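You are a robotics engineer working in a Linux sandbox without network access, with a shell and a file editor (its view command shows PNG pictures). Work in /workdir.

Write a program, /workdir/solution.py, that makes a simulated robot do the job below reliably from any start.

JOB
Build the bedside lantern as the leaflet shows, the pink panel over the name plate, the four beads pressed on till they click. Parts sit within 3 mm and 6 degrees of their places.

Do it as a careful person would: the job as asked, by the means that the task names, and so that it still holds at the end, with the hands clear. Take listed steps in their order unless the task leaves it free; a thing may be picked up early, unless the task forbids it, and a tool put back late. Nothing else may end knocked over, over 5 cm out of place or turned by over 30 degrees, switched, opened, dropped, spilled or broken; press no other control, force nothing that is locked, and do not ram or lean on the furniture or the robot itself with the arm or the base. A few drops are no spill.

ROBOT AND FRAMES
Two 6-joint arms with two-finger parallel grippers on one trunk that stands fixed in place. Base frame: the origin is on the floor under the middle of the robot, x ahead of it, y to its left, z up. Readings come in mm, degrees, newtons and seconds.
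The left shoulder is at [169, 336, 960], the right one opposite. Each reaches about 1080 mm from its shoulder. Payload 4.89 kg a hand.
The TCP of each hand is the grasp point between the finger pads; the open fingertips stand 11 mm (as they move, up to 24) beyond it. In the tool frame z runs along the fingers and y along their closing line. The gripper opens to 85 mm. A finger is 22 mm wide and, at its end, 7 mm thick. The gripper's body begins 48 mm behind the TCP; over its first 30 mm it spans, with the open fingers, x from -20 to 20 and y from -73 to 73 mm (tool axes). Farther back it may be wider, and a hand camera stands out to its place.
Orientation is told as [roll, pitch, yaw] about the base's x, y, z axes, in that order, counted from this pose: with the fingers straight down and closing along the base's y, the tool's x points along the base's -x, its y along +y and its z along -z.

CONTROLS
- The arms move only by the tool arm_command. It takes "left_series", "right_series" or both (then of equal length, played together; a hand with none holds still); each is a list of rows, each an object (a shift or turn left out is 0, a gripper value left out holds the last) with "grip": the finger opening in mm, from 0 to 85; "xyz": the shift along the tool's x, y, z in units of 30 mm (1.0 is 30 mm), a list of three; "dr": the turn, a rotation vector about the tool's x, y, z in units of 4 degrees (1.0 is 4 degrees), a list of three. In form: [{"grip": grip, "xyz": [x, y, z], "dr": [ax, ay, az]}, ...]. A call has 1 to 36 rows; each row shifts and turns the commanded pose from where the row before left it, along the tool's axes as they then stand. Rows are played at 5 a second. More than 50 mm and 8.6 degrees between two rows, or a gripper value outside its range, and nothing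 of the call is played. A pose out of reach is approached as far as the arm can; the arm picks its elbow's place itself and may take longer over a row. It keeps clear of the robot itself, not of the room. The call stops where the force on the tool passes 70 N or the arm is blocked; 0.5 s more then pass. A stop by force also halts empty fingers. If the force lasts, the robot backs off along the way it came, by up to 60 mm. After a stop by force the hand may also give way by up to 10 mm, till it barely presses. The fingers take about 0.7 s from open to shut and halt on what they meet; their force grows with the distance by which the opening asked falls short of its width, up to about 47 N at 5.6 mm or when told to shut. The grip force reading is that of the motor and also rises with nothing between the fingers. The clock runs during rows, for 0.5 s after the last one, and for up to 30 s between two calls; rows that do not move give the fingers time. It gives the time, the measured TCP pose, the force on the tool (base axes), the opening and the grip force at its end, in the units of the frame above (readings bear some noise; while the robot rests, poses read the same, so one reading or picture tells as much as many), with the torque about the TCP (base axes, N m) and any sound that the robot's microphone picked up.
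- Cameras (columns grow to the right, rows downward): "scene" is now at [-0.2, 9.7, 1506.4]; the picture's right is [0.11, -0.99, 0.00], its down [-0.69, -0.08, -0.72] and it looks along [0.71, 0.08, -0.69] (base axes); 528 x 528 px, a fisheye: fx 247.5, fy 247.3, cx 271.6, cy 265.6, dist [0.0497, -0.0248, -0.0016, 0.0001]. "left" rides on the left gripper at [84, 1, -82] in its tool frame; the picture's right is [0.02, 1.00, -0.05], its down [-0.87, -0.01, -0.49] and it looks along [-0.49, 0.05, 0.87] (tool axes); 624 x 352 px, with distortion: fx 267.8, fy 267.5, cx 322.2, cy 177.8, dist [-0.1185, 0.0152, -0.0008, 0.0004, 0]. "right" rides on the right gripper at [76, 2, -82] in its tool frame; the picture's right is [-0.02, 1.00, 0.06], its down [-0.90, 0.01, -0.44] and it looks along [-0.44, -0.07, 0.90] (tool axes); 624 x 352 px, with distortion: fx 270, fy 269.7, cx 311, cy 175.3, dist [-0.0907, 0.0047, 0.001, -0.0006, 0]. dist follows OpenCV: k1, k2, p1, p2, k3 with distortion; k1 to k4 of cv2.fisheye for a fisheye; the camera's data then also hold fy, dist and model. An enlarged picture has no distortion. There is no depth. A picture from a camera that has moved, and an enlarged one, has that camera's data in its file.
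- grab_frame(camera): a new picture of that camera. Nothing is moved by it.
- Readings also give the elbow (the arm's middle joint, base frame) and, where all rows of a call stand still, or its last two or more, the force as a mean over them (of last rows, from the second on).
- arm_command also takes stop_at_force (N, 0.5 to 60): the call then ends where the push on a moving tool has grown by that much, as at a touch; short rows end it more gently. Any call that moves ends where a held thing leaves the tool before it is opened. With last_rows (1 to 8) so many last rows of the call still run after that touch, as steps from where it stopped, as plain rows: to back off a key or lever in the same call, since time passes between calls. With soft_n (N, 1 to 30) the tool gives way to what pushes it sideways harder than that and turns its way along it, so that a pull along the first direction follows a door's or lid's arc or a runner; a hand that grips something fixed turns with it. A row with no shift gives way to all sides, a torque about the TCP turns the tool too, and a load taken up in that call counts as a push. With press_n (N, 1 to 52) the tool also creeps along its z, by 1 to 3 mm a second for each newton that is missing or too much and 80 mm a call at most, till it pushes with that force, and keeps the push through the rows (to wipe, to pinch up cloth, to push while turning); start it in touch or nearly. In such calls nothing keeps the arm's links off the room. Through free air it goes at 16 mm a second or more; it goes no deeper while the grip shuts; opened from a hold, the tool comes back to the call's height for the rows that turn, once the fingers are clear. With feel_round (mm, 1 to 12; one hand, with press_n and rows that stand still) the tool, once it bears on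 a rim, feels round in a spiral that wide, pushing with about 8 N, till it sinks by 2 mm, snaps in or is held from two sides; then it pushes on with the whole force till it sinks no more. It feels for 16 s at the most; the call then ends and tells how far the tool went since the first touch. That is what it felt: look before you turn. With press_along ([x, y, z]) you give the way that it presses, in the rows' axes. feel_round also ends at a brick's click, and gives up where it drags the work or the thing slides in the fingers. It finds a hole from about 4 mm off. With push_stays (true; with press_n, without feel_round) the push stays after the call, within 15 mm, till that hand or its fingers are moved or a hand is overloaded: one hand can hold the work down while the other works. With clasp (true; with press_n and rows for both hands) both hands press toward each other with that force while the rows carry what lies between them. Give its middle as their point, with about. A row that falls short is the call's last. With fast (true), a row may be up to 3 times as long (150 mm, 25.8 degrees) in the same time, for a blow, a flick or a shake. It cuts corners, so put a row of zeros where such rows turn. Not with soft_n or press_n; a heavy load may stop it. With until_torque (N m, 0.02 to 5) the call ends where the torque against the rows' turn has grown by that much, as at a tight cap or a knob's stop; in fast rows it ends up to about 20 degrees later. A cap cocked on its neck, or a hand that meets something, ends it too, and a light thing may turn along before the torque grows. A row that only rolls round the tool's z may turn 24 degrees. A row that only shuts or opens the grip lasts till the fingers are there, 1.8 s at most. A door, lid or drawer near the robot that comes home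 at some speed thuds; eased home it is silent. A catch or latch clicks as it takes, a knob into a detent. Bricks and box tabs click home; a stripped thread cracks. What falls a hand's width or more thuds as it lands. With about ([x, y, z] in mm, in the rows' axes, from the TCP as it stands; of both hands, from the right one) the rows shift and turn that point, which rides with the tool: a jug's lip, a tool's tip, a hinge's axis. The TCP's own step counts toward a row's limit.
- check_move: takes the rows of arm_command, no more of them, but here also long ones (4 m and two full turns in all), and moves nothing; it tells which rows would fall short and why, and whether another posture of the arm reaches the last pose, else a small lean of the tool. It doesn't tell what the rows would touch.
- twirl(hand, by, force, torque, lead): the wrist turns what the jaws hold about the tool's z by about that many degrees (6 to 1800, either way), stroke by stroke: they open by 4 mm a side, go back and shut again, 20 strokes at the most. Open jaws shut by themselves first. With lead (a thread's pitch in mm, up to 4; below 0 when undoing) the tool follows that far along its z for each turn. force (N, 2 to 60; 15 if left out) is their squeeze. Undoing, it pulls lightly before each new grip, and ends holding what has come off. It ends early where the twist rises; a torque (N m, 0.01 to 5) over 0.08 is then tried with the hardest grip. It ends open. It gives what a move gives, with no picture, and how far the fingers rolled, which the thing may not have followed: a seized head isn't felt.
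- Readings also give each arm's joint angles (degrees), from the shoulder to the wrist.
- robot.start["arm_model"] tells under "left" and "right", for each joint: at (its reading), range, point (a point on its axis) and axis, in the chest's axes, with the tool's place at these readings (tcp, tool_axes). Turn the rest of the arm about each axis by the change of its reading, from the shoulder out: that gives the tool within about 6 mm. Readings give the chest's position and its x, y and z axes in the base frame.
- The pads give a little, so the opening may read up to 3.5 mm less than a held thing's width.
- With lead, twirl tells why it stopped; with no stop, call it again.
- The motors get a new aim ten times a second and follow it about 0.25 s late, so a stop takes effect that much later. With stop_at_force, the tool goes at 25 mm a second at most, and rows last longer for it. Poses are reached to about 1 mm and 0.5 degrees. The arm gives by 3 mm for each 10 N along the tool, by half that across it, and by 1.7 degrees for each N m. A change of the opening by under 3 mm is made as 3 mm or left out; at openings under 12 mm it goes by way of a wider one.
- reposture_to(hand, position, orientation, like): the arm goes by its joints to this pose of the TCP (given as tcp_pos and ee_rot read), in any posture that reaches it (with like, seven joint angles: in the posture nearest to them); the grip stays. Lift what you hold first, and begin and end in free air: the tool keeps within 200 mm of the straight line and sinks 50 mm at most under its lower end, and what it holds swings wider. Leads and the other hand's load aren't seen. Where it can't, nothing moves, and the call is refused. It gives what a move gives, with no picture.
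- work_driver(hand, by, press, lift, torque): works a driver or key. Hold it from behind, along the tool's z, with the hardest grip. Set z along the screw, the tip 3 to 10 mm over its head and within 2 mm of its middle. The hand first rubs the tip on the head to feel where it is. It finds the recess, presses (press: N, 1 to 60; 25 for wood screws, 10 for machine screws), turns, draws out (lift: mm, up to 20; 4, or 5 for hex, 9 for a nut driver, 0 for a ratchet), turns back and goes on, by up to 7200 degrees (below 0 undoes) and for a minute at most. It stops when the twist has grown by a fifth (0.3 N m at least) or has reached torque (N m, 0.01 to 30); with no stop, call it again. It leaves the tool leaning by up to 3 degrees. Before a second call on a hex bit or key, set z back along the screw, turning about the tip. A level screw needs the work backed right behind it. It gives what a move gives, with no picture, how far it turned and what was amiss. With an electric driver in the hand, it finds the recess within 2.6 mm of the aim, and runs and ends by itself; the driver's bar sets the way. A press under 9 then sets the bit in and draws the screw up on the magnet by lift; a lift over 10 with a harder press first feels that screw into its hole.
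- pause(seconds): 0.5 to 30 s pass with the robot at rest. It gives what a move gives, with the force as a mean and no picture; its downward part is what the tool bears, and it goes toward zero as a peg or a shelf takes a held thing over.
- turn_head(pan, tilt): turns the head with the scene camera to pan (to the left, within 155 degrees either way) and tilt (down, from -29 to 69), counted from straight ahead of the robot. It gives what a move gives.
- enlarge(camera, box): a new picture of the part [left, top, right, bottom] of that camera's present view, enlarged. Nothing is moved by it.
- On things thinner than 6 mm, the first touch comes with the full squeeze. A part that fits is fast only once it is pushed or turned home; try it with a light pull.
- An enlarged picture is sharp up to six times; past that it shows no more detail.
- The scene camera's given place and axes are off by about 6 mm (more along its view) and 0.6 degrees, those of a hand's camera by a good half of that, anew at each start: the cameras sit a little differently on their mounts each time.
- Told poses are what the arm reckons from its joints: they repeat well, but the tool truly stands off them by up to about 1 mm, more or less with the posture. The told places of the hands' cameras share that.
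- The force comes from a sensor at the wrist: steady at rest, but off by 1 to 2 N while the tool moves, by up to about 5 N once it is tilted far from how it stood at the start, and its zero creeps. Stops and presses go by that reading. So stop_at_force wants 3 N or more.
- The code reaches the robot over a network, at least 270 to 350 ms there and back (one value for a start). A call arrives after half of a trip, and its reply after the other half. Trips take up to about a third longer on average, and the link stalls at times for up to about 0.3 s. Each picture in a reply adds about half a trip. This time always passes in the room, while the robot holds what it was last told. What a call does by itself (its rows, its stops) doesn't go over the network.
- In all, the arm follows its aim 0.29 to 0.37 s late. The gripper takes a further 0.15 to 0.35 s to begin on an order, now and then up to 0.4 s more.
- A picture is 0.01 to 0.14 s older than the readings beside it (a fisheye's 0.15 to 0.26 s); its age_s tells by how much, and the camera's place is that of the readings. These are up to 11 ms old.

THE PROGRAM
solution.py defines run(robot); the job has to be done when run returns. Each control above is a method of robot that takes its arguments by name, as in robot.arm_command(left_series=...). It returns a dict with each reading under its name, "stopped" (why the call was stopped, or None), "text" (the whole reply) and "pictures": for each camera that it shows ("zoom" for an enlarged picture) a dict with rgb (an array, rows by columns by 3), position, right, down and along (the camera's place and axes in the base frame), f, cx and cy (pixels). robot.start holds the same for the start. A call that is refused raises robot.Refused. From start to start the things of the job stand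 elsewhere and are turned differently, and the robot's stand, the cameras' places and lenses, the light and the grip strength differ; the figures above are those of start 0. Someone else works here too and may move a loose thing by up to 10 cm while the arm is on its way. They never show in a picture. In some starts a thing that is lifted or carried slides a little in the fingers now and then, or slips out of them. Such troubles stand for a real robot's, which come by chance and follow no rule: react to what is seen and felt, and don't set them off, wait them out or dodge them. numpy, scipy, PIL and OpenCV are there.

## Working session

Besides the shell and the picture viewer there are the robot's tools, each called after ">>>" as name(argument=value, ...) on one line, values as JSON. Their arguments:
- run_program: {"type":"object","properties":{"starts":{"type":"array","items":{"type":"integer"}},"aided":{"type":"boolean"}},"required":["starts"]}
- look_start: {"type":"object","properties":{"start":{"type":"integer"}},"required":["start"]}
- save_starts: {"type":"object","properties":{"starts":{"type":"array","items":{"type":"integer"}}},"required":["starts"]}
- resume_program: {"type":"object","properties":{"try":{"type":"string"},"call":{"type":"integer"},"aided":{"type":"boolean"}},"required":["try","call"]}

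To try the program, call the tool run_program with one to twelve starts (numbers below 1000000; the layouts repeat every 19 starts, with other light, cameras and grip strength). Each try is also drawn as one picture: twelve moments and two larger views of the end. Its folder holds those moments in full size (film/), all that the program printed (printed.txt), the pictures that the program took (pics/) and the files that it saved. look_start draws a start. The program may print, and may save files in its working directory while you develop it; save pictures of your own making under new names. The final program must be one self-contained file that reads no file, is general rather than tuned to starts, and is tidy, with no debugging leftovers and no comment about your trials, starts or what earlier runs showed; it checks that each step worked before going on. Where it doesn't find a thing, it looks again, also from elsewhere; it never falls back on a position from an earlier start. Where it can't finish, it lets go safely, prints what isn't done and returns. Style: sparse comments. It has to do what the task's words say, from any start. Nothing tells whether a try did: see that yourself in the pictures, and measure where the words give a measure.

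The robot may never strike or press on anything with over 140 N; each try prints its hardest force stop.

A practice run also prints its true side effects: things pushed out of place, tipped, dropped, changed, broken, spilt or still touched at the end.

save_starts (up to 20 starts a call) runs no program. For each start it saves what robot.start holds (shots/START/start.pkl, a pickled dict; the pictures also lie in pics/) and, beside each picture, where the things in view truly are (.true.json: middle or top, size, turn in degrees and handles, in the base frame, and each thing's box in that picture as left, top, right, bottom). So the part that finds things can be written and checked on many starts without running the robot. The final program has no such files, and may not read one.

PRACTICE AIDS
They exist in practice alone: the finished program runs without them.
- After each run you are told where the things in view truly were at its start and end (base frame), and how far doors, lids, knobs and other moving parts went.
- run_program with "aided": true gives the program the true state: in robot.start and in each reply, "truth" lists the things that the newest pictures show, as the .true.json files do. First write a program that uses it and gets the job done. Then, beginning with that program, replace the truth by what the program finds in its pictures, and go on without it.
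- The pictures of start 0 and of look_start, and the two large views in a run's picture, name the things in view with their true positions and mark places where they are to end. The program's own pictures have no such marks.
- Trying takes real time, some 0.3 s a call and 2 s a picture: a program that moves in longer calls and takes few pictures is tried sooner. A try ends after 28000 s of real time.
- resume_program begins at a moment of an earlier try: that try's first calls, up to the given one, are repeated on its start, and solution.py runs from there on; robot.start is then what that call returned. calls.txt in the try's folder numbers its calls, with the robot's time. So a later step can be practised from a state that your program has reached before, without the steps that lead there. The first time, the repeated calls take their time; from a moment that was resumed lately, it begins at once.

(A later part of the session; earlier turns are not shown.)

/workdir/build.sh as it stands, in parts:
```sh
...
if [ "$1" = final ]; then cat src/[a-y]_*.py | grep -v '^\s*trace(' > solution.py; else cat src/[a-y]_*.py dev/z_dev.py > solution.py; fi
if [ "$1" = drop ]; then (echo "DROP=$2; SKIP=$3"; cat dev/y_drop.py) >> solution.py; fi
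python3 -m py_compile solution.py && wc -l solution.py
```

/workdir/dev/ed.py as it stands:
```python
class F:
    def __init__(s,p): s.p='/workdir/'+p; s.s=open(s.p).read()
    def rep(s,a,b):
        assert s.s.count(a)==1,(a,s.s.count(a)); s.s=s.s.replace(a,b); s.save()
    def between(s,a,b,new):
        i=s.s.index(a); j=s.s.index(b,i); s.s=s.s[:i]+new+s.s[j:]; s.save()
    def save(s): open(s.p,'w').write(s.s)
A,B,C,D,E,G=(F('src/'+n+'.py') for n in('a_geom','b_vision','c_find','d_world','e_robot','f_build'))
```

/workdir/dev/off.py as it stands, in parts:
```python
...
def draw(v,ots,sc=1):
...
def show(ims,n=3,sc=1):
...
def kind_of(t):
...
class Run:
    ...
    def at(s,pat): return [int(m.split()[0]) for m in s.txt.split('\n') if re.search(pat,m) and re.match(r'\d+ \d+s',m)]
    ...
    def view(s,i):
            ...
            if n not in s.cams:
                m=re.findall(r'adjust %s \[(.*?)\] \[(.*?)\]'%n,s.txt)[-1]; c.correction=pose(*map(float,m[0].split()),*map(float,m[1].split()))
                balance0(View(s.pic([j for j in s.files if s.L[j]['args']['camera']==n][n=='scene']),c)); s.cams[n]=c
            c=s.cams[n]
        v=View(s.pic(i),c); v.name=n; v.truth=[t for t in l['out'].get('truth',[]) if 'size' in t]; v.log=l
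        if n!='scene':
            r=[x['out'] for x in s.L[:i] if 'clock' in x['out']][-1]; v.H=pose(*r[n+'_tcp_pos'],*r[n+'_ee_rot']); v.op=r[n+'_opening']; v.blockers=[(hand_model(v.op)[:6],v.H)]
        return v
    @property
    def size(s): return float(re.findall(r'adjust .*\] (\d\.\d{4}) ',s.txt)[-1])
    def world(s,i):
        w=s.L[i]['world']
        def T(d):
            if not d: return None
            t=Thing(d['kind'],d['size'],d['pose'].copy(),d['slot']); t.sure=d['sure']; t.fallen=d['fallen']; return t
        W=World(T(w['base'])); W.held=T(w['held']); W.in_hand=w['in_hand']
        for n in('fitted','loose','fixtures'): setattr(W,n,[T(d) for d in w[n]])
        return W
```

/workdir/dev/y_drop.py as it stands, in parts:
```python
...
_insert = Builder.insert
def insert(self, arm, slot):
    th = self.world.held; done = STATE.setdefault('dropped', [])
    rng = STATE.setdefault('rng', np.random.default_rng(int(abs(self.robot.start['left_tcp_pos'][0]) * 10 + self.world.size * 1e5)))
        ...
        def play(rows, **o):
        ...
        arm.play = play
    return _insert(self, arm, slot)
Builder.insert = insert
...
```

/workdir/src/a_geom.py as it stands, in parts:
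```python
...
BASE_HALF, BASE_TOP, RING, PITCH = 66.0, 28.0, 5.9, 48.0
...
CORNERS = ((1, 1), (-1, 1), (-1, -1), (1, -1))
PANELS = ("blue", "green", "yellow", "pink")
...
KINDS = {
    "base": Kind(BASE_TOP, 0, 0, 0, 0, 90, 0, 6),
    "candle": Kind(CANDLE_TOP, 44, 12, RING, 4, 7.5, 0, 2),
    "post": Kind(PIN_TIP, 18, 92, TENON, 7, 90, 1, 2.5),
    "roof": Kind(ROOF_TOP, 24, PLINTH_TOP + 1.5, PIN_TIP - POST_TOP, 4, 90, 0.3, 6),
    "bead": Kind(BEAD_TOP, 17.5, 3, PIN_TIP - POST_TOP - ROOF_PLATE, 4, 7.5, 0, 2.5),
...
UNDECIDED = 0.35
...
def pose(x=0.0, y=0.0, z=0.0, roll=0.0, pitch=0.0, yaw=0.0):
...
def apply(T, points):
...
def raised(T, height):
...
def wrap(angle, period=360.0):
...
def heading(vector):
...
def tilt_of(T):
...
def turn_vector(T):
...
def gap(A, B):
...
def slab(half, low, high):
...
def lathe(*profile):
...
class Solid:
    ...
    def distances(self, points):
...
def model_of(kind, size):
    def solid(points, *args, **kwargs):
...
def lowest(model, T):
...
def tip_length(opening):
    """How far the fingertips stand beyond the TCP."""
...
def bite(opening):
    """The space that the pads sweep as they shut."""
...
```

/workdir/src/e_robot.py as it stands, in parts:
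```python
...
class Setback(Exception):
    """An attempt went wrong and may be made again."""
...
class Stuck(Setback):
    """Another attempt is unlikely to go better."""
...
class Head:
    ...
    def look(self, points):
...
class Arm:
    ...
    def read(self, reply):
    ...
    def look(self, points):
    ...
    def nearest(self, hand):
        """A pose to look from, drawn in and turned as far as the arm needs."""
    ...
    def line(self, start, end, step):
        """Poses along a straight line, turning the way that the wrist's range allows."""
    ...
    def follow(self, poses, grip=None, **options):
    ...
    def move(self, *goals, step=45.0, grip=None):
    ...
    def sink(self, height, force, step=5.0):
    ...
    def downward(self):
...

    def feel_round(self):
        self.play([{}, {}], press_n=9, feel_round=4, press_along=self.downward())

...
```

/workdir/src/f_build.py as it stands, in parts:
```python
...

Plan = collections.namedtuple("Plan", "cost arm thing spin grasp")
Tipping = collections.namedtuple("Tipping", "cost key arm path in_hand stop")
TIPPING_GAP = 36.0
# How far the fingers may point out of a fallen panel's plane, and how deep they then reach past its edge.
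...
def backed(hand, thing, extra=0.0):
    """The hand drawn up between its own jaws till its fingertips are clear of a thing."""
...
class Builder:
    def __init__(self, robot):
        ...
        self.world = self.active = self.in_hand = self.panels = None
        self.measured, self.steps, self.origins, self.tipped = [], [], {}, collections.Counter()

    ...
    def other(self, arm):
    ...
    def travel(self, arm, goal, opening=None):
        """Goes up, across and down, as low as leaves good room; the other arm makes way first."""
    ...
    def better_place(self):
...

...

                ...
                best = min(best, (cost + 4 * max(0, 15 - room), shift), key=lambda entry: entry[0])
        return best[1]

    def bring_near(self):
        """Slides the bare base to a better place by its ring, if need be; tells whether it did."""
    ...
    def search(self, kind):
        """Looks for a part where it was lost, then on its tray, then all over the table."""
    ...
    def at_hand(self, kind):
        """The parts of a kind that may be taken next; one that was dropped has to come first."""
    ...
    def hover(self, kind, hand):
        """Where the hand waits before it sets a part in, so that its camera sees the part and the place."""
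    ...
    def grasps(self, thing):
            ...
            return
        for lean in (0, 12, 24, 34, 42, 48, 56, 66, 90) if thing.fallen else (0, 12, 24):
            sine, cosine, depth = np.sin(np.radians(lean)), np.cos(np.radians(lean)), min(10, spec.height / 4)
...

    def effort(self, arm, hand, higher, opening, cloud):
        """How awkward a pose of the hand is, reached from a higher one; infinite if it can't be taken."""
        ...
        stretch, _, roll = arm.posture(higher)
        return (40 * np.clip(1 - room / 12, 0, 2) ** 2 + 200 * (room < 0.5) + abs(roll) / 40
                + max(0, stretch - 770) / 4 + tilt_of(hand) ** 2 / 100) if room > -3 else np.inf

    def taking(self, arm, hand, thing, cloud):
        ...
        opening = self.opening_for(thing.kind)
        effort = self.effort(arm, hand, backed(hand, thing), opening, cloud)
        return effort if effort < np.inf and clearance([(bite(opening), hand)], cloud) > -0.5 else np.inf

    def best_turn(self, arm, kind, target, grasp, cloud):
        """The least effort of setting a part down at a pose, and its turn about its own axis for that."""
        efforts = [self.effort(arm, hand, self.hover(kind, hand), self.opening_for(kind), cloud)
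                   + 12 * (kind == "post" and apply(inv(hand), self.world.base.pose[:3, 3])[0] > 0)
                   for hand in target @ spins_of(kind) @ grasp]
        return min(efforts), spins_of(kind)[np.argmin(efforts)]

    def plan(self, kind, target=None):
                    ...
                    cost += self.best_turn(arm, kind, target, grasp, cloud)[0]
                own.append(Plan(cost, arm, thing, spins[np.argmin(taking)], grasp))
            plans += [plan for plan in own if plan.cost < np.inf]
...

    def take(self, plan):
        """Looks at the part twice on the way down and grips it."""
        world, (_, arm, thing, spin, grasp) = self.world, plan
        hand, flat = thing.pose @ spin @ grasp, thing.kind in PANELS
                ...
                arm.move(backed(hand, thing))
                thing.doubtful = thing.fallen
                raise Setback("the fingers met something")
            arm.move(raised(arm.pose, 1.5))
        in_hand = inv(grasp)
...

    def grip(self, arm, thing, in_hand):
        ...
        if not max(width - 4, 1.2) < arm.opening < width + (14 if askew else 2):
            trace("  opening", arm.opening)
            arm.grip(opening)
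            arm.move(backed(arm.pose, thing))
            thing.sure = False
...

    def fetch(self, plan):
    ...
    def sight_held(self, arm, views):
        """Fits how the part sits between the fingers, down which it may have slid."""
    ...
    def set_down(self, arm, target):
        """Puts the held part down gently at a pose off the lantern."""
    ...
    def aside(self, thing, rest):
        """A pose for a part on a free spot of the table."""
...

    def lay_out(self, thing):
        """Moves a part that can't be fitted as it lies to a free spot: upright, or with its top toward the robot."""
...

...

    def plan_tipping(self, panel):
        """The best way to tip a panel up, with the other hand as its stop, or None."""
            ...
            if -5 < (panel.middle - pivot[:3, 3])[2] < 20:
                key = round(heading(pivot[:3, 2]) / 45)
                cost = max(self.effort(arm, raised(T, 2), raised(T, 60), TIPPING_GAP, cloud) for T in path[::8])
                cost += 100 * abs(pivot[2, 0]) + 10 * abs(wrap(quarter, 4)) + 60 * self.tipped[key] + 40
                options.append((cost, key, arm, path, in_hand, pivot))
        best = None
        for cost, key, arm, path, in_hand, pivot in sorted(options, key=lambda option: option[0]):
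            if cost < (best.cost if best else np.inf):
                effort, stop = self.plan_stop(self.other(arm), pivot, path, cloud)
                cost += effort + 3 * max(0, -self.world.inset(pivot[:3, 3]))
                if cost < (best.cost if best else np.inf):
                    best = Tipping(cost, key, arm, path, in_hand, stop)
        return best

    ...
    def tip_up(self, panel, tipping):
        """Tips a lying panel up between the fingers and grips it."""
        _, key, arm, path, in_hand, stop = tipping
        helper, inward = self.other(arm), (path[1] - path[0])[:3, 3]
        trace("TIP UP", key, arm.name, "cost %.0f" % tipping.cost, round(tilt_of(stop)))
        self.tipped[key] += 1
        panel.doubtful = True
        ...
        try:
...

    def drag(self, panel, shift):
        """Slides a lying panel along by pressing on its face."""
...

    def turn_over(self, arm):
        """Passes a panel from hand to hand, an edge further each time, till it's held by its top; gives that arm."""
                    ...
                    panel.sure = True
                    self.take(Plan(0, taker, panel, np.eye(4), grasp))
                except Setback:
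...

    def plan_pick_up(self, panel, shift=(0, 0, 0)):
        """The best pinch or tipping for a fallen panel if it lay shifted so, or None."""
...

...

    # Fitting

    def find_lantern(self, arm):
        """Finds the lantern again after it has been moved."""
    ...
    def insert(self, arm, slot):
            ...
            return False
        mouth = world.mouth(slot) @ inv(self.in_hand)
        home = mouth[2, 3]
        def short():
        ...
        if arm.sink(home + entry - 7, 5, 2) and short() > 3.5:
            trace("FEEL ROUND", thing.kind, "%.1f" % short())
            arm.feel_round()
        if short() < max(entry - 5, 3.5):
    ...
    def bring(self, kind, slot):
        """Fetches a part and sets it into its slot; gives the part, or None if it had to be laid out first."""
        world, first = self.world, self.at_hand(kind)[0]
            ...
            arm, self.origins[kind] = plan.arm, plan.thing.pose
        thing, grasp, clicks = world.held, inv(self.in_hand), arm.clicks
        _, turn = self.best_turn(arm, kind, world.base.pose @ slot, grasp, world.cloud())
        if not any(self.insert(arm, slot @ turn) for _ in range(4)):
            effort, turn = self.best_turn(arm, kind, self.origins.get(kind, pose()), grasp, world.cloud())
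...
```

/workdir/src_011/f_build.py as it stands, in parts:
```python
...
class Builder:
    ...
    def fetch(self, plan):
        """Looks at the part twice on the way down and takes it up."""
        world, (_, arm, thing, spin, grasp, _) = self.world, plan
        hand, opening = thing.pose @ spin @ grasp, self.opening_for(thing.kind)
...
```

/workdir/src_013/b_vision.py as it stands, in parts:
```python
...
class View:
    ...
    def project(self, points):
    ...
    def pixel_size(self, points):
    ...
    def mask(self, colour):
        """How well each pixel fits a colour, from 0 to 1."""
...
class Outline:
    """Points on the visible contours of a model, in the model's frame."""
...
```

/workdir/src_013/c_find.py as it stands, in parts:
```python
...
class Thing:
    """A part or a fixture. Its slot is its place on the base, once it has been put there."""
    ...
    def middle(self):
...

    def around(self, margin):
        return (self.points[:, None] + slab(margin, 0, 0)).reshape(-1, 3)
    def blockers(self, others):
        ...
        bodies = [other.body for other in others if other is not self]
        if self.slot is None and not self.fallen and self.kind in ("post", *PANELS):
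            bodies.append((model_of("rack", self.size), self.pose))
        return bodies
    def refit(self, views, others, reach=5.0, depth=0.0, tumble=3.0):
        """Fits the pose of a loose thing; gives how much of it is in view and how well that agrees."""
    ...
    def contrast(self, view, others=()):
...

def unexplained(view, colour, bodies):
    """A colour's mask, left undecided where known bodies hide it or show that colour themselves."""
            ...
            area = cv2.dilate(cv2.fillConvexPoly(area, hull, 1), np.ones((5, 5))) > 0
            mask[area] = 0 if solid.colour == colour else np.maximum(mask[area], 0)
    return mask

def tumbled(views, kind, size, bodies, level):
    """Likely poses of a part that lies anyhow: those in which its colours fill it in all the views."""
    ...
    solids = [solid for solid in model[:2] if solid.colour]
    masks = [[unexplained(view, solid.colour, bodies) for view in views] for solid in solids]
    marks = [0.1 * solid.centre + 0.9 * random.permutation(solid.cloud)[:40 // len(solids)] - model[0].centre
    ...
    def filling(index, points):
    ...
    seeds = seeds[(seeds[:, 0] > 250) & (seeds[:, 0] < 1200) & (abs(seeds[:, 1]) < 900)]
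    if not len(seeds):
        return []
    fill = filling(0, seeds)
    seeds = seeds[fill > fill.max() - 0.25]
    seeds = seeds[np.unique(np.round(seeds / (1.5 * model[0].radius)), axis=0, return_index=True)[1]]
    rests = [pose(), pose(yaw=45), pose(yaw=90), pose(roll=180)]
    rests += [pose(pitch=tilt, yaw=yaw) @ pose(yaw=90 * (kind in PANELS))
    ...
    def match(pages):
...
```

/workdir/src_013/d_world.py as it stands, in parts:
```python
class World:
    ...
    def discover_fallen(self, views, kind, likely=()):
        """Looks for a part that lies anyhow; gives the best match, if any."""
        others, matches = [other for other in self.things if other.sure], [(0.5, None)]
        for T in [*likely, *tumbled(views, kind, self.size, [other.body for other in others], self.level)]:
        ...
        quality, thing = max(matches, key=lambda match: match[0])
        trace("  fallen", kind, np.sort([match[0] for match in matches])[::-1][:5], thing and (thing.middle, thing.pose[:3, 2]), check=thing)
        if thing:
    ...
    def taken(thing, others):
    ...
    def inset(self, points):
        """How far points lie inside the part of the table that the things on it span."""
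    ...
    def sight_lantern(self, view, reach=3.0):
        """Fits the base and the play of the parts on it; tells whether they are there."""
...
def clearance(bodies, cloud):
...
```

```bash
cd /workdir && python3 - <<'E'
exec(open('dev/ed.py').read())
C.rep('''    def around(self, margin):''','''    @property
    def racked(self):
        return self.kind in ("post", *PANELS) and self.slot is None and not self.fallen

    def around(self, margin):''')
C.rep('''        if self.slot is None and not self.fallen and self.kind in ("post", *PANELS):
''','''        if self.racked:
''')
C.rep('''            mask[area] = 0 if solid.colour == colour else np.maximum(mask[area], 0)''','''            alike = solid.colour == colour or (solid.colour, colour) == ("brass", "flame")
            mask[area] = 0 if alike else np.maximum(mask[area], 0)''')
G.rep('"cost arm thing spin grasp")','"cost arm thing spin grasp target")')
G.rep('"cost key arm path in_hand stop")\n','"cost arm path in_hand stop")\n# The cost from which on a plan is likely to touch something.\nAWKWARD = 200.0\n')
G.rep('''        self.measured, self.steps, self.origins, self.tipped = [], [], {}, collections.Counter()''','''        self.measured, self.steps, self.origins, self.failures = [], [], {}, []''')
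G.between('''        for lean in (0, 12, 24, 34, 42, 48, 56, 66, 90)''','''    def effort(''','''        for lean in (0, 12, 24, 34, 42, 48, 56, 66, 90, 108, 126) if thing.fallen else (0, 12, 24):
            sine, cosine, depth = np.sin(np.radians(lean)), np.cos(np.radians(lean)), min(10, spec.height / 4)
            if tilt_of(thing.pose) > 45 and lean:
                depth = np.clip((spec.width * size / 2 - 1.5 - 11 * abs(cosine)) / sine, -1, depth)
            places = [(0, 0), (4, 0), (-4, 0), (0, 5)]
            if thing.kind == "post" and lean > 40:
                places += [(0, 22), (0, -25)] + [(0, -50), (0, -75)] * (lean > 60)
            for (shift, higher), pitch in itertools.product(places, {-lean, lean}):
                height = spec.tips * size + higher + depth * cosine + 11 * sine * (lean <= 66) + 6 * (lean > 66)
                yield (min(lean, 70) + 3 * abs(shift) + min(6 * abs(higher), 30),
                       pose(shift, 0, height, pitch=pitch) @ pose(z=tip_length(spec.width * size) - depth))

''')
G.rep('''        effort = self.effort(arm, hand, backed(hand, thing), opening, cloud)
        return effort if effort < np.inf and clearance([(bite(opening), hand)], cloud) > -0.5 else np.inf
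''','''        effort = self.effort(arm, hand, backed(hand, thing), opening, cloud)
        if effort == np.inf or clearance([(bite(opening), hand)], cloud) < -0.5:
            return np.inf
        return effort + self.misgiving(hand)

    def misgiving(self, hand):
        """The extra cost of a pose like one that has failed before."""
        return 80 * sum(gap(hand, T) < 25 and norm(turn_vector(inv(T) @ hand)) < 20 for T in self.failures)
''')
G.rep("40 * np.clip(1 - room / 12, 0, 2) ** 2 + 200 * (room < 0.5)","40 * np.clip(1 - room / 12, 0, 2) ** 2 + AWKWARD * (room < 0.5)")
G.rep("spins[np.argmin(taking)], grasp))","spins[np.argmin(taking)], grasp, target))")
G.rep("world, (_, arm, thing, spin, grasp) = self.world, plan","world, (_, arm, thing, spin, grasp, _) = self.world, plan")
G.rep('''                thing.doubtful = thing.fallen
                raise Setback("the fingers met''','''                thing.doubtful = thing.fallen
                self.failures.append(hand)
                raise Setback("the fingers met''')
G.rep('''            trace("  opening", arm.opening)
''','''            trace("  opening", arm.opening)
            self.failures.append(arm.pose)
''')
G.between('''    def lay_out(self''','''    def plan_tipping''','''    # Picking up what has fallen

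''')
G.between('''                key = round(heading''','''        return best

    def plan_stop''','''                cost = max(self.effort(arm, raised(T, 2), raised(T, 60), TIPPING_GAP, cloud) for T in path[::8])
                cost += 100 * abs(pivot[2, 0]) + 10 * abs(wrap(quarter, 4)) + self.misgiving(path[0]) + 40
                options.append((cost, arm, path, in_hand, pivot))
        best = None
        for cost, arm, path, in_hand, pivot in sorted(options, key=lambda option: option[0]):
            if cost < (best.cost if best else np.inf):
                effort, stop = self.plan_stop(self.other(arm), pivot, path, cloud)
                cost += effort + 3 * max(0, -self.world.inset(pivot[:3, 3]))
                if cost < (best.cost if best else np.inf):
                    best = Tipping(cost, arm, path, in_hand, stop)
''')
G.rep("_, key, arm, path, in_hand, stop = tipping","_, arm, path, in_hand, stop = tipping")
G.rep('trace("TIP UP", key, ','trace("TIP UP", ')
G.rep("self.tipped[key] += 1","self.failures.append(path[0])")
G.between('''    def drag(self''','''    def turn_over''','''    def plan_drag(self, thing, shift):
        """The least effort, the arm and the pose for shut fingers that slide a part along."""
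        cloud, options = self.world.cloud(thing), []
        top = thing.middle + (0, 0, KINDS[thing.kind].width * thing.size / 2)
        leans = [(0, 0), *itertools.product((15, 30), range(0, 360, 45))]
        for arm, (lean, toward), yaw, ahead in itertools.product(
                self.measured, leans, range(0, 360, 30), {0, 25 * (thing.kind in PANELS)}):
            hand = (pose(*(top + ahead * shift / norm(shift)), pitch=lean, yaw=toward)
                    @ pose(z=tip_length(0) + lean / 8 + 2, yaw=yaw))
            ends = (hand, pose(*shift) @ hand)
            options.append((max(self.effort(arm, T, raised(T, 60), 0, cloud) for T in ends) + ahead, arm, hand))
        return min(options, key=lambda option: option[0])

    def drag(self, thing, shift):
        """Slides a part along by pressing on it, if it can be reached; tells whether it could."""
        cost, arm, hand = self.plan_drag(thing, shift)
        trace("DRAG", shift, arm.name, "cost %.0f" % cost, round(tilt_of(hand)))
        if cost > AWKWARD:
            return False
        thing.doubtful = True
        self.travel(arm, raised(hand, 20), 0)
        arm.sink(hand[2, 3] - 20, 4, 2)
        arm.follow(arm.line(arm.pose, pose(*shift) @ arm.pose, 5), press_n=4, press_along=arm.downward())
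        arm.move(raised(arm.pose, 40))
        thing.pose = pose(*shift) @ thing.pose
        return True

''')
G.rep("self.take(Plan(0, taker, panel, np.eye(4), grasp))","self.take(Plan(0, taker, panel, np.eye(4), grasp, None))")
G.between('''    def plan_pick_up(self''','''    # Fitting''','''    def ways(self, thing, target):
        """Plans to get a part, the plainest first: for its place, or for a free spot to take it from anew."""
        if thing.kind in PANELS and thing.fallen:
            yield self.plan(thing.kind)
            yield self.plan_tipping(thing)
            return
        yield self.plan(thing.kind, target)
        for pitch in () if thing.racked else {"post": (-90,), "roof": (0,)}.get(thing.kind, (0, -90)):
            yield self.plan(thing.kind, self.aside(thing, pose(pitch=pitch)))

    def best_way(self, thing, target, shift=(0, 0, 0)):
        """The best plan to get a part if it lay shifted so, or None."""
        start, plans = thing.pose, []
        thing.pose = pose(*shift) @ start
        for plan in filter(None, self.ways(thing, target)):
            plans.append(plan)
            if plan.cost < AWKWARD:
                break
        thing.pose = start
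        return min(plans, key=lambda plan: plan.cost, default=None)

    def free_shifts(self, thing):
        """How far a part can slide in several directions without rolling or pushing anything."""
        world = self.world
        cloud = world.cloud(thing)
        least = max(min(clearance([thing.body], cloud), 0) - 0.7, -1.2)
        on_table = thing.middle[2] < world.level + KINDS[thing.kind].width * thing.size / 2 + 3.5
        for way in lathe((1, 0))[::2] @ pose(yaw=-heading(thing.pose[:3, 2]))[:3, :3]:
            if thing.kind in ("bead", "candle") and tilt_of(thing.pose) > 45 and abs(way @ thing.pose[:3, 2]) < 0.85:
                continue
            shifts = list(itertools.takewhile(
                lambda shift: clearance([(thing.model, pose(*shift) @ thing.pose)], cloud) > least
                and world.inset(thing.middle + shift) > min(world.inset(thing.middle), 0) - 20,
                np.outer(np.arange(5, 131 if on_table else 46, 5), way)))
            if len(shifts) > 4:
                yield shifts[-2]
            if len(shifts) > 12:
                yield shifts[len(shifts) // 2]

    def make_room(self, thing, target, cost):
        """Slides a part to where it costs less to get, if there's such a place; tells whether it did."""
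        options = [(self.best_way(thing, target, shift), shift) for shift in self.free_shifts(thing)]
        options = [(plan.cost + norm(shift) / 4 + 40, shift) for plan, shift in options if plan]
        options.sort(key=lambda option: option[0])
        return any(self.drag(thing, shift) for total, shift in options[:5] if total < cost)

    def pick_up(self, panel, plan):
        """Lifts a fallen panel; gives the arm that then holds it by its top."""
        arm, steep = plan.arm, abs(panel.pose[2, 1]) < 0.6
        if isinstance(plan, Tipping):
            self.tip_up(panel, plan)
        else:
            self.take(plan)
        # A steep panel is drawn out along itself; a flat one swings up about its far edge.
        forward = arm.pose[:3, 1] * arm.pose[2, 1] * (1, 1, 0) * (-100 if steep else 50)
        arm.move(arm.nearest(raised(pose(*forward) @ arm.pose, 90)), step=10)
        return self.turn_over(arm)

    def get(self, thing, target):
        """Gives the arm that holds a part of that kind ready for its place, or None if it was only moved."""
        plan = self.best_way(thing, target)
        cost = plan.cost if plan else np.inf
        if cost > AWKWARD and not thing.racked and self.make_room(thing, target, cost):
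            return None
        if not plan:
            raise Stuck("it can't be taken as it lies")
        if thing.kind in PANELS and thing.fallen:
            return self.pick_up(thing, plan)
        self.fetch(plan)
        if plan.target is target:
            self.origins[thing.kind] = plan.thing.pose
            return plan.arm
        _, turn = self.best_turn(plan.arm, thing.kind, plan.target, plan.grasp, self.world.cloud())
        self.set_down(plan.arm, plan.target @ turn)
        return None

''')
G.between('''        """Fetches a part and sets it into its slot; gives''','''        thing, grasp, clicks =''','''        """Fetches a part and sets it into its slot; gives the part, or None if it had to be moved first."""
        world = self.world
        arm = self.get(self.at_hand(kind)[0], world.base.pose @ slot)
        if arm is None:
            return None
''')
# insertion: go on after finding the lantern again; wider feeling on later tries
G.between('''    def insert(self, arm, slot):''','''        mouth = world.mouth(slot) @ inv(self.in_hand)''','''    def sight_over(self, arm, slot):
        """Brings the held part over its slot and looks at both; tells whether the lantern is where it was."""
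        world, thing = self.world, self.world.held
        self.travel(arm, self.hover(thing.kind, world.base.pose @ slot @ inv(self.in_hand)))
        thing.pose = arm.pose @ self.in_hand
        mouth = slab({"bead": 12, "post": 35}.get(thing.kind, 55), *[KINDS[thing.kind].entry] * 2) * world.size
        views = [arm.look(np.vstack([thing.around(4), apply(world.base.pose @ slot, mouth)]))]
        if thing.kind == "post":
            views.append(arm.look(apply(thing.pose, slab(15, -10, 50))))
        self.sight_held(arm, views)
        return world.sight_lantern(views[0])

    def insert(self, arm, slot, doubt):
        """One try at setting the held part into its slot, feeling as far round as the doubt; tells whether it did."""
        world, thing, clicks = self.world, self.world.held, arm.clicks
        entry, leeway = KINDS[thing.kind].entry * world.size, KINDS[thing.kind].leeway
        if not self.sight_over(arm, slot):
            self.find_lantern(arm)
            self.sight_over(arm, slot)
''')
G.rep('''            trace("FEEL ROUND", thing.kind, "%.1f" % short())
            arm.feel_round()''','''            trace("FEEL ROUND", thing.kind, "%.1f" % short())
            arm.feel_round(doubt)''')
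G.rep("self.insert(arm, slot @ turn) for _ in range(4)","self.insert(arm, slot @ turn, doubt) for doubt in (4, 6, 8, 8)")
E.rep('''    def feel_round(self):
        self.play([{}, {}], press_n=9, feel_round=4,''','''    def feel_round(self, width=4):
        self.play([{}, {}], press_n=9, feel_round=width,''')
s=open('dev/y_drop.py').read().replace('def insert(self, arm, slot)','def insert(self, arm, *a)').replace('_insert(self, arm, slot)','_insert(self, arm, *a)')
open('dev/y_drop.py','w').write(s)
E
cat > dev/t20.py <<'E'
exec(open('/workdir/dev/off.py').read())
def trace(*a,**k): pass
class FR:
    def __init__(s,R): 
        s.start=dict(R.L[0]['out']); s.start['pictures']={c:dict(p,rgb=np.zeros((352,624,3))) for c,p in s.start['pictures'].items()}
def say(p,T):
    if p is None: return None
    if isinstance(p,Tipping): return 'tip %.0f %s stop %.0f'%(p.cost,p.arm.name[0],tilt_of(p.stop))
    h=p.thing.pose@p.spin@p.grasp
    return '%s %.0f %s lean %.0f z %.0f skew %.0f tilt %.0f'%('take' if p.target is T or p.target is None else 'move',p.cost,p.arm.name[0],tilt_of(p.grasp),p.grasp[2,3],np.degrees(np.arccos(abs(p.grasp[1,1]))),tilt_of(h))
def case(R,f):
    m=re.search(r'\n%d \d+s +fallen (\w+) '%f,R.txt); kind=m[1]
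    js=[k for k in R.files if k<=f][-3:]
    b=Builder(FR(R)); b.world=W=R.world(js[-1]); W.held=None; b.measured=b.arms
    W.loose=[t for t in W.loose if not t.fallen and (t.kind!=kind or kind in('post','bead'))]
    t=W.discover_fallen([R.view(j) for j in js],kind); s=W.size; n=sum(p.kind==kind for p in W.fitted); x,y=np.array(CORNERS[n])*PITCH*s
    T=W.base.pose@dict(post=pose(x,y,10*s),bead=pose(x,y,149*s),roof=pose(z=143*s)).get(kind,pose(z=28*s))
    return b,W,t,T
if __name__=='__main__':
  for a in sys.argv[1:]:
   for d in sorted(glob.glob('runs/'+a.split(':')[0]+('*' if ':' not in a else ''))):
    R=Run(d[5:]); F=R.at('s +fallen ')
    for f in ([int(x) for x in a.split(':')[1:]] or [[j for j in F if j>i][:2][-1] for i in R.at('s SLIPPED') if any(i<j<i+20 for j in F)]):
        b,W,t,T=case(R,f)
        if not t: print(d,f,'none'); continue
        t0=time.process_time(); p=b.best_way(t,T); t1=time.process_time()
        print(d[5:],f,t.kind,(t.middle-W.base.pose[:3,3]).round(),'tilt %.0f'%(np.degrees(np.arccos(abs(t.pose[2,1]))) if t.kind in PANELS else tilt_of(t.pose)),say(p,T),'%.1fs'%(t1-t0),end=' ')
        if not p or p.cost>200:
            o=[(b.best_way(t,T,s),s) for s in b.free_shifts(t)]; n=len(o); o=[x for x in o if x[0]]
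            q=min(o,key=lambda x:x[0].cost+norm(x[1])/4,default=None)
            print('| %d shifts'%n,q and (q[1][:2].round(),say(q[0],T),'drag %.0f'%b.plan_drag(t,q[1])[0]),'clear %.1f'%clearance([t.body],W.cloud(t)),'%.0fs'%(time.process_time()-t1),end='')
        print(flush=True)
E
python3 dev/t20.py 020_start23:299 020_start25:157 020_start12:266 020_start5:179 & python3 dev/t20.py 020_start16:473 020_start3:115 020_start7:249; wait; grep -h " fallen candle" runs/020_start{23,7}/printed.txt | cut -c1-100 | head -30 | awk '{printf "%s ", $1}'
```

```text
020_start23 299 post [39. 96. 34.] tilt 92 move 376 r lean 90 z 46 skew 0 tilt 3 2.8s | 0 shifts None clear -1.7 0s
020_start16 473 bead [ 86. -17.   8.] tilt 87 move 149 r lean 108 z 2 skew 0 tilt 26 6.0s 
020_start25 157 post [234. 287.   9.] tilt 90 move 126 l lean 90 z 23 skew 0 tilt 0 0.9s 
020_start12 266 post [ 58. -77.   8.] tilt 90 move 129 r lean 90 z 23 skew 0 tilt 1 1.9s 
020_start3 115 post [120. 326.   9.] tilt 91 take 348 l lean 42 z 122 skew 0 tilt 49 1.5s | 8 shifts (array([18., 10.]), 'take 95 l lean 34 z 123 skew 0 tilt 57', 'drag 6') clear 3.8 4s
runs/020_start5 179 none
020_start7 249 post [-99.  21.   9.] tilt 90 take 141 r lean 56 z 143 skew 0 tilt 34 1.5s 
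94 100 106 114 121 127 134 141 147 156 162 168 175 182 188 195 202 72 78 84 91 97 104 110 117 124 130 137 143 150 
```

```bash
cd /workdir && grep " fallen post" runs/020_start5/printed.txt | cut -c1-170; cat > dev/t22.py <<'E'
import sys; sys.argv,args=sys.argv[:1],sys.argv[1:]
exec(open('/workdir/dev/t20.py').read())
def trace(*a,**k): print(*a)
ims=[]
for a in args:
    R=Run(a.split(':')[0])
    for f in map(int,a.split(':')[1:]):
        b,W,t,T=case(R,f); vs=[R.view(j) for j in [k for k in R.files if k<=f][-3:]]
        kind=re.search(r'\n%d \d+s +fallen (\w+) '%f,R.txt)[1]
        print(a,f,[(x['centre'],x['tilt']) for x in vs[-1].truth if kind_of(x)==kind])
        for v in vs:
            im=draw(v,[(Outline(v,*t.body),t.pose)] if t else []); m=unexplained(v,model_of(kind,1)[0].colour,[o.body for o in W.things if o is not t])>.3
            im[m]=(255,0,0); ims.append(im)
show(ims,3,.7)
E
python3 dev/t22.py 020_start23:94 020_start7:72 020_start5:179
```

```text
126 292s   fallen post [0.82 0.81 0.81 0.81 0.8 ] (array([664.05,  -0.78, 773.74]), array([-0.03, -1.  , -0.  ])) | err [-0.95 -0.78 -0.26] tilt 90
161 377s   fallen post [0.5  0.47 0.41 0.4  0.39] None
167 395s   fallen post [0.5  0.25 0.22 0.2  0.18] None
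173 413s   fallen post [0.79 0.5  0.41 0.41 0.33] (array([686.09, -84.63, 774.12]), array([-0.13,  0.99,  0.  ])) | err [0.09 0.37 0.12] tilt 90
179 430s   fallen post [0.77 0.7  0.5  0.3  0.25] (array([685.75, -85.07, 773.83]), array([-0.13,  0.99,  0.  ])) | err [-0.25 -0.07 -0.17] tilt 90
  fallen candle [0.52 0.5  0.42 0.41 0.34] (array([909.16,  55.98, 774.38]), array([-0.98, -0.16, -0.07]))
020_start23:94 94 [([597.0, -62.0, 755.0], 90)]
  fallen candle [0.5  0.5  0.23 0.22 0.22] (array([903.15, -13.72, 772.9 ]), array([-0.96,  0.19, -0.23]))
020_start7:72 72 [([628.0, -13.0, 788.0], 90)]
  fallen post [0.5  0.49 0.26 0.22 0.2 ] None
020_start5:179 179 [([713.0, -239.0, 816.0], 0), ([709.0, -287.0, 816.0], 0), ([686.0, -85.0, 774.0], 90), ([667.0, -3.0, 819.0], 0)]
```

View /workdir/m.jpg

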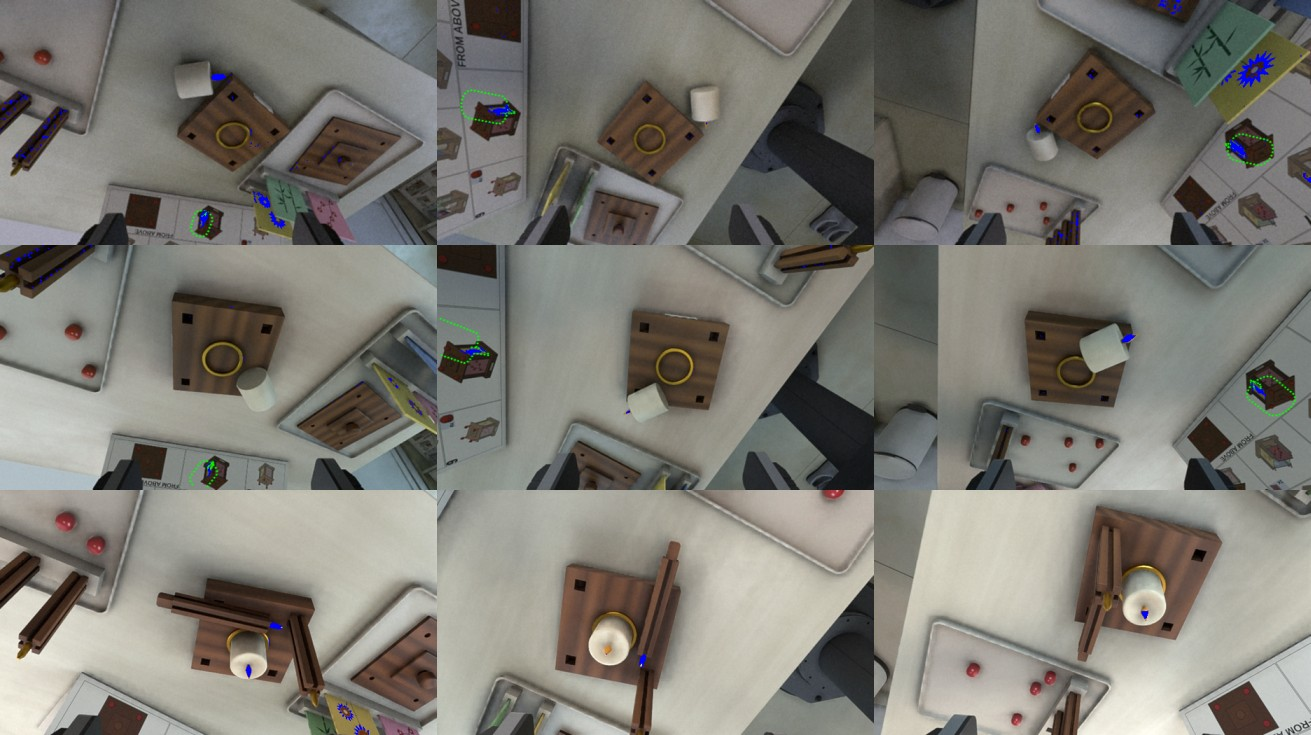

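```bash
cd /workdir && cat > dev/t23.py <<'E'
import sys; sys.argv,args=sys.argv[:1],sys.argv[1:]
exec(open('/workdir/dev/t20.py').read())
from multiprocessing import Pool
def job(d):
    R=Run(d[5:]); F=R.at('s +fallen '); out=[]
    for i in R.at('s SLIPPED'):
        for f in [j for j in F if i<j<i+16][:2]:
            t0=time.process_time(); b,W,t,T=case(R,f); kind=re.search(r'\n%d \d+s +fallen (\w+) '%f,R.txt)[1]
            vs=[R.view(j) for j in [k for k in R.files if k<=f][-3:]]
            tr=[[x for x in v.truth if kind_of(x)==kind and all(norm(o.middle-x['centre'])>8 for o in W.things if o is not t and o.kind==kind and o.sure)] for v in vs]
            if sum(map(bool,tr))<3: out.append((kind,'n/a' if not t or any(norm(t.middle-x['centre'])<4 for x in sum(tr,[])) else 'false',d[5:]+':%d'%f,0)); continue
            e=t and min(norm(t.middle-x['centre']) for x in tr[-1])
            out.append((kind,'none' if not t else 'ok' if e<4 else 'wrong',d[5:]+':%d'%f,time.process_time()-t0))
    return out
o=sum(Pool(2).map(job,sorted(sum((glob.glob('runs/'+a+'*') for a in args),[])),1),[])
print(sorted(collections.Counter(x[:2] for x in o).items()),'max time %.1f'%max(x[3] for x in o)); print([x[:3] for x in o if x[1] not in('ok','n/a')])
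E
time OMP_NUM_THREADS=1 python3 dev/t23.py 020; python3 - <<'E'
exec(open('dev/ed.py').read())
C.rep('''            alike = solid.colour == colour or (solid.colour, colour) == ("brass", "flame")
''','''            alike = {solid.colour, colour} in ({colour}, {"brass", "flame"})
''')
C.rep('''    if not len(seeds):
        return []
    fill = filling(0, seeds)
    seeds = seeds[fill > fill.max() - 0.25]
''','''    seeds = seeds[filling(0, seeds) > 0]
    for other, T in bodies:
        for solid in other:
            if solid.normal is None:
                seeds = seeds[solid.distances(apply(inv(T), seeds)) > (20 if solid.radius > 200 else 1)]
    if not len(seeds):
        return []
    fill = filling(0, seeds)
    seeds = seeds[fill > fill.max() - 0.25]
''')
E
OMP_NUM_THREADS=1 python3 dev/t23.py 020
```

```text
[(('bead', 'none'), 1), (('bead', 'ok'), 13), (('candle', 'none'), 7), (('candle', 'ok'), 8), (('candle', 'wrong'), 2), (('post', 'none'), 14), (('post', 'ok'), 43), (('post', 'wrong'), 1), (('roof', 'none'), 3), (('roof', 'ok'), 3)] max time 3.7
[('post', 'none', '020_start0:222'), ('post', 'none', '020_start0:228'), ('post', 'none', '020_start12:234'), ('post', 'none', '020_start12:240'), ('candle', 'none', '020_start13:72'), ('candle', 'none', '020_start13:78'), ('post', 'none', '020_start14:154'), ('post', 'none', '020_start14:160'), ('post', 'none', '020_start14:242'), ('roof', 'none', '020_start14:319'), ('candle', 'none', '020_start16:73'), ('post', 'none', '020_start16:239'), ('post', 'none', '020_start16:245'), ('post', 'none', '020_start16:298'), ('candle', 'none', '020_start20:73'), ('candle', 'none', '020_start20:79'), ('bead', 'none', '020_start20:519'), ('candle', 'wrong', '020_start23:94'), ('candle', 'none', '020_start23:100'), ('post', 'none',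 '020_start3:109'), ('post', 'none', '020_start5:167'), ('candle', 'wrong', '020_start7:72'), ('candle', 'none', '020_start7:78'), ('post', 'none', '020_start7:191'), ('post', 'none', '020_start7:197'), ('post', 'wrong', '020_start8:191'), ('roof', 'none', '020_start8:314'), ('roof', 'none', '020_start8:320')]
[(('bead', 'none'), 1), (('bead', 'ok'), 12), (('bead', 'wrong'), 1), (('candle', 'none'), 8), (('candle', 'ok'), 9), (('post', 'none'), 13), (('post', 'ok'), 44), (('post', 'wrong'), 1), (('roof', 'none'), 3), (('roof', 'ok'), 3)] max time 6.0
[('post', 'none', '020_start0:222'), ('post', 'none', '020_start0:228'), ('post', 'none', '020_start12:240'), ('candle', 'none', '020_start13:72'), ('candle', 'none', '020_start13:78'), ('post', 'none', '020_start14:160'), ('post', 'none', '020_start14:242'), ('roof', 'none', '020_start14:319'), ('post', 'none', '020_start16:245'), ('post', 'none', '020_start16:298'), ('candle', 'none', '020_start20:73'), ('candle', 'none', '020_start20:79'), ('bead', 'wrong', '020_start20:440'), ('bead', 'none', '020_start20:519'), ('candle', 'none', '020_start23:94'), ('candle', 'none', '020_start23:100'), ('post', 'none', '020_start3:109'), ('post', 'wrong', '020_start5:161'), ('post', 'none', '020_start5:167'), ('candle', 'none', '020_start7:72'), ('candle', 'none', '020_start7:78'), ('post', 'none', '020_start7:191'), ('post', 'none', '020_start7:197'), ('post', 'none', '020_start8:184'), ('post', 'none', '020_start8:191'), ('roof', 'none', '020_start8:314'), ('roof', 'none', '020_start8:320')]
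real	1m38.525s
user	3m5.716s
sys	0m1.642s
```

```bash
cd /workdir && cat > dev/t24.py <<'E'
import sys; sys.argv,args=sys.argv[:1],sys.argv[1:]
exec(open('/workdir/dev/t20.py').read())
ims=[]
for a in args:
    R=Run('020_start'+a.split(':')[0] if '_' not in a else a.split(':')[0])
    for f in map(int,a.split(':')[1:]):
        b,W,t,T=case(R,f); vs=[R.view(j) for j in [k for k in R.files if k<=f][-3:]]
        kind=re.search(r'\n%d \d+s +fallen (\w+) '%f,R.txt)[1]
        x=[x for x in vs[-1].truth if kind_of(x)==kind and all(norm(o.middle-x['centre'])>8 for o in W.things if o is not t and o.kind==kind and o.sure)][0]
        for v in vs:
            im=draw(v,[(Outline(v,*t.body),t.pose)] if t else []); m=unexplained(v,model_of(kind,1)[0].colour,[o.body for o in W.things if o is not t and o.sure])>.3
            im[m]=(255,0,0); u=v.project(np.array(x['centre'])); h=int(.7*KINDS[kind].height/v.pixel_size(np.array(x['centre'])))+8
            im=cv2.resize(cv2.getRectSubPix(np.pad(im,((1,1),(1,1),(0,0))),(2*h,2*h),tuple(u.tolist())),(140,140),interpolation=cv2.INTER_CUBIC)
            cv2.putText(im,a.split(':')[0][-3:]+':%d'%f,(3,12),0,.4,(255,255,0),1); ims.append(im)
show(ims,9,1)
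E
python3 dev/t24.py 12:240 13:72:78 14:160:242 16:245:298 20:440:519 23:94:100 3:109 5:161:167 7:72:78:191:197 8:184:191
```

```text
(no output)
```

View /workdir/m.jpg

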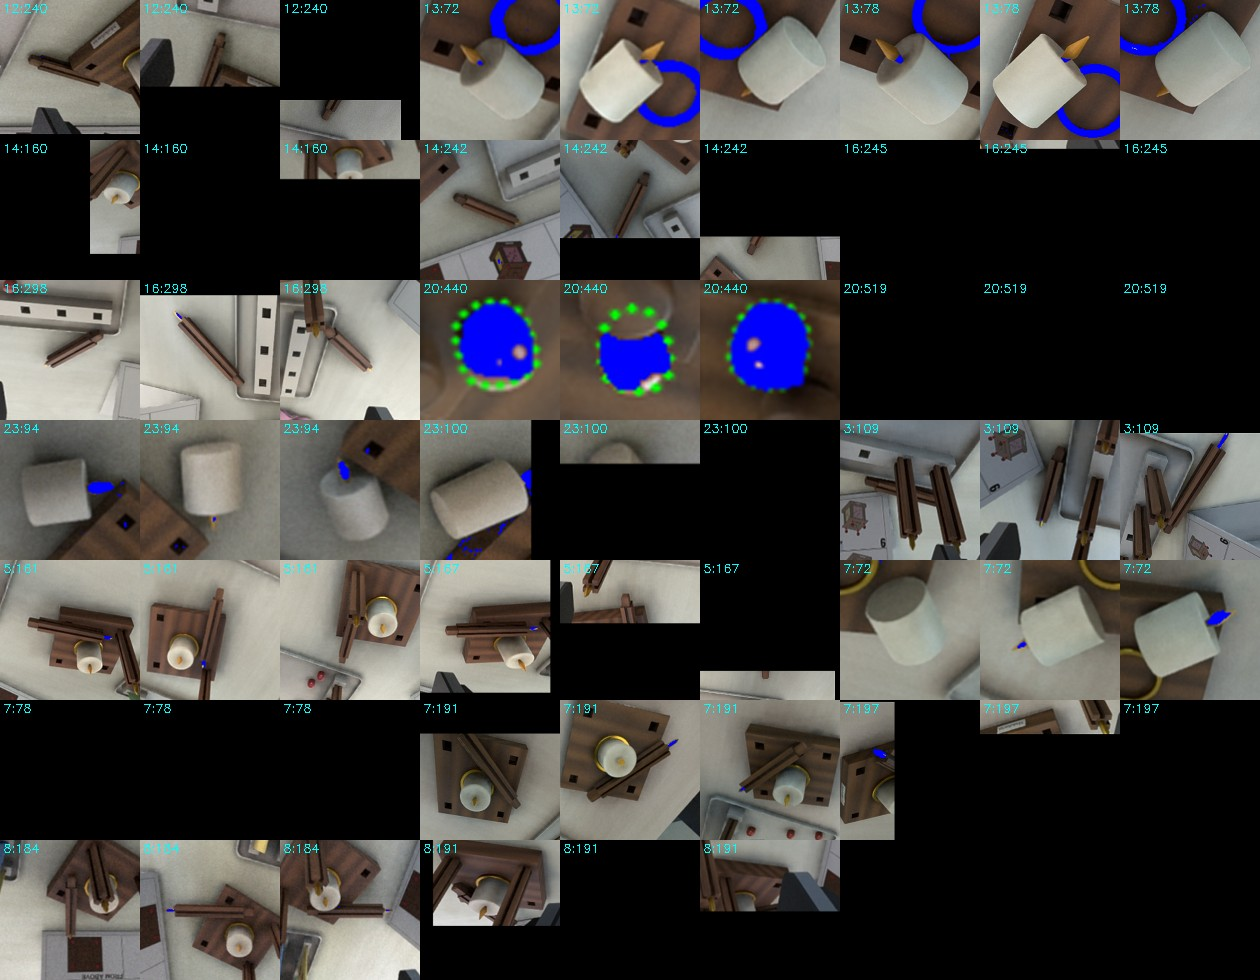

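```bash
cd /workdir && cat > dev/t25.py <<'E'
import sys; sys.argv,args=sys.argv[:1],sys.argv[1:]
exec(open('/workdir/dev/t20.py').read())
for a in args:
    R=Run('020_start'+a.split(':')[0] if '_' not in a else a.split(':')[0])
    for f in map(int,a.split(':')[1:]):
        b,W,t,T=case(R,f); vs=[R.view(j) for j in [k for k in R.files if k<=f][-3:]]
        kind=re.search(r'\n%d \d+s +fallen (\w+) '%f,R.txt)[1]
        O=[o for o in W.things if o is not t and o.sure]
        x=[x for x in vs[-1].truth if kind_of(x)==kind and all(norm(o.middle-x['centre'])>8 for o in O if o.kind==kind)][0]
        P=[Thing(kind,W.size,T) for T in tumbled(vs,kind,W.size,[o.body for o in O],W.level)]
        P.sort(key=lambda p:norm(p.middle-x['centre'])); print(a,len(P),end=': ')
        for p in P[:3]:
            e=norm(p.middle-x['centre']); p.fallen=True; vis,sup=p.refit(vs,O,6,6,10)
            print('%.0f->%.0f sup %.2f con %.2f|'%(e,norm(p.middle-x['centre']),sup,np.median([p.contrast(v,O) for v in vs])),end=' ')
        print()
E
python3 dev/t25.py 23:94 7:72 16:298 8:184 7:191 3:109 5:161 14:242
```

```text
23:94 27: 18->19 sup 0.30 con 0.27| 24->24 sup 0.14 con 0.10| 33->34 sup 0.17 con 0.25| 
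7:72 27: 41->40 sup 0.28 con 0.00| 62->62 sup 0.20 con 0.00| 82->83 sup 0.24 con 0.00| 
16:298 0: 
8:184 26: 9->5 sup 0.30 con 0.31| 9->5 sup 0.49 con 0.34| 9->4 sup 0.42 con 0.42| 
7:191 25: 257->256 sup 0.12 con 0.08| 289->288 sup 0.08 con 0.02| 290->290 sup 0.15 con -0.03| 
3:109 27: 20->8 sup 0.46 con 0.50| 211->212 sup 0.18 con 0.02| 216->218 sup 0.08 con 0.04| 
5:161 22: 14->12 sup 0.36 con 0.31| 47->48 sup 0.17 con 0.07| 102->100 sup 0.18 con 0.09| 
14:242 25: 27->20 sup 0.30 con 0.25| 100->99 sup 0.41 con 0.00| 141->139 sup 0.02 con 0.01| 
```

```bash
cd /workdir && python3 - <<'E'
exec(open('dev/ed.py').read())
C.between('def unexplained(','def tumbled(','''def unexplained(view, colour, things):
    """A colour's mask, left undecided where known things hide it or may show that colour themselves."""
    mask = cv2.dilate(view.mask(colour), np.ones((3, 3) if colour in ("brass", "flame") else (1, 1))) - UNDECIDED
    for kind, model, T in [("hand", *body) for body in view.blockers] + [(thing.kind, *thing.body) for thing in things]:
        printed = kind in ("leaflet", *PANELS) and colour not in PANELS
        for solid in model:
            area = np.zeros(mask.shape, np.uint8)
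            hull = cv2.convexHull(np.clip(view.project(apply(T, solid.points)), -9999, 9999).astype(np.int32))
            area = cv2.dilate(cv2.fillConvexPoly(area, hull, 1), np.ones((5, 5))) > 0
            alike = printed or {solid.colour, colour} in ({colour}, {"brass", "flame"})
            mask[area] = 0 if alike else np.maximum(mask[area], 0)
    return mask


''')
C.rep("def tumbled(views, kind, size, bodies, level):","def tumbled(views, kind, size, others, level):")
C.rep("unexplained(view, solid.colour, bodies)","unexplained(view, solid.colour, others)")
C.between('''    seeds = seeds[filling(0, seeds) > 0]''','''    rests = [pose(), pose(yaw=45)''','''    seeds = seeds[filling(0, seeds) > -0.1]
    for other in others:
        for solid in other.model:
            if solid.normal is None:
                seeds = seeds[solid.distances(apply(inv(other.pose), seeds)) > 1]
    if not len(seeds):
        return []
    fill = filling(0, seeds)
    seeds = seeds[np.argsort(-fill)[:np.count_nonzero(fill > fill.max() - 0.25)]]
    seeds = seeds[np.unique(np.round(seeds / (1.5 * model[0].radius)), axis=0, return_index=True)[1]]
''')
D.between('''        others, matches = [other for''','''        trace("  fallen", kind''','''        others, random = [other for other in self.things if other.sure], np.random.default_rng(0)
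        middle = pose(z=KINDS[kind].height * self.size / 2)
        starts, matches = [*likely, *tumbled(views, kind, self.size, others, self.level)], [(0.55, None)]
        for _ in range(4):
            for T in starts:
                thing = Thing(kind, self.size, T)
                thing.fallen = True
                visible, support = thing.refit(views, others, 6, 6, 10)
                quality = 0.7 * support + 0.3 * np.median([thing.contrast(view, others) for view in views])
                if visible > 0.3 and lowest(*thing.body) > self.level - 5 and not self.taken(thing, others):
                    matches.append((quality, thing))
            matches.sort(key=lambda match: -match[0])
            starts = [thing.pose @ middle @ pose(*random.normal(0, (4, 4, 6, 7, 7, 20))) @ inv(middle)
                      for quality, thing in matches[:4] * 5 if thing and quality > 0.22 and matches[0][0] < 0.75]
        _, thing = matches[0]
''')
for f in('t22','t24','t25'):
    s=open('dev/%s.py'%f).read().replace('[o.body for o in','[o for o in'); open('dev/%s.py'%f,'w').write(s)
E
OMP_NUM_THREADS=1 python3 dev/t23.py 020;OMP_NUM_THREADS=1 python3 dev/t23.py 013
```

```text
[(('bead', 'none'), 1), (('bead', 'ok'), 12), (('bead', 'wrong'), 1), (('candle', 'none'), 6), (('candle', 'ok'), 11), (('post', 'none'), 8), (('post', 'ok'), 50), (('roof', 'none'), 2), (('roof', 'ok'), 3), (('roof', 'wrong'), 1)] max time 7.3
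[('post', 'none', '020_start0:222'), ('post', 'none', '020_start0:228'), ('post', 'none', '020_start12:240'), ('candle', 'none', '020_start13:78'), ('post', 'none', '020_start14:160'), ('roof', 'none', '020_start14:319'), ('post', 'none', '020_start16:245'), ('candle', 'none', '020_start20:73'), ('candle', 'none', '020_start20:79'), ('bead', 'wrong', '020_start20:440'), ('bead', 'none', '020_start20:519'), ('candle', 'none', '020_start23:94'), ('candle', 'none', '020_start23:100'), ('post', 'none', '020_start5:167'), ('candle', 'none', '020_start7:78'), ('post', 'none', '020_start7:197'), ('post', 'none', '020_start8:191'), ('roof', 'wrong', '020_start8:314'), ('roof', 'none', '020_start8:320')]
[(('blue', 'ok'), 12), (('green', 'ok'), 12), (('green', 'wrong'), 1), (('pink', 'ok'), 4), (('yellow', 'none'), 3), (('yellow', 'ok'), 5)] max time 6.4
[('yellow', 'none', '013_start107:382'), ('yellow', 'none', '013_start107:388'), ('yellow', 'none', '013_start109:317'), ('green', 'wrong', '013_start99:179')]
```

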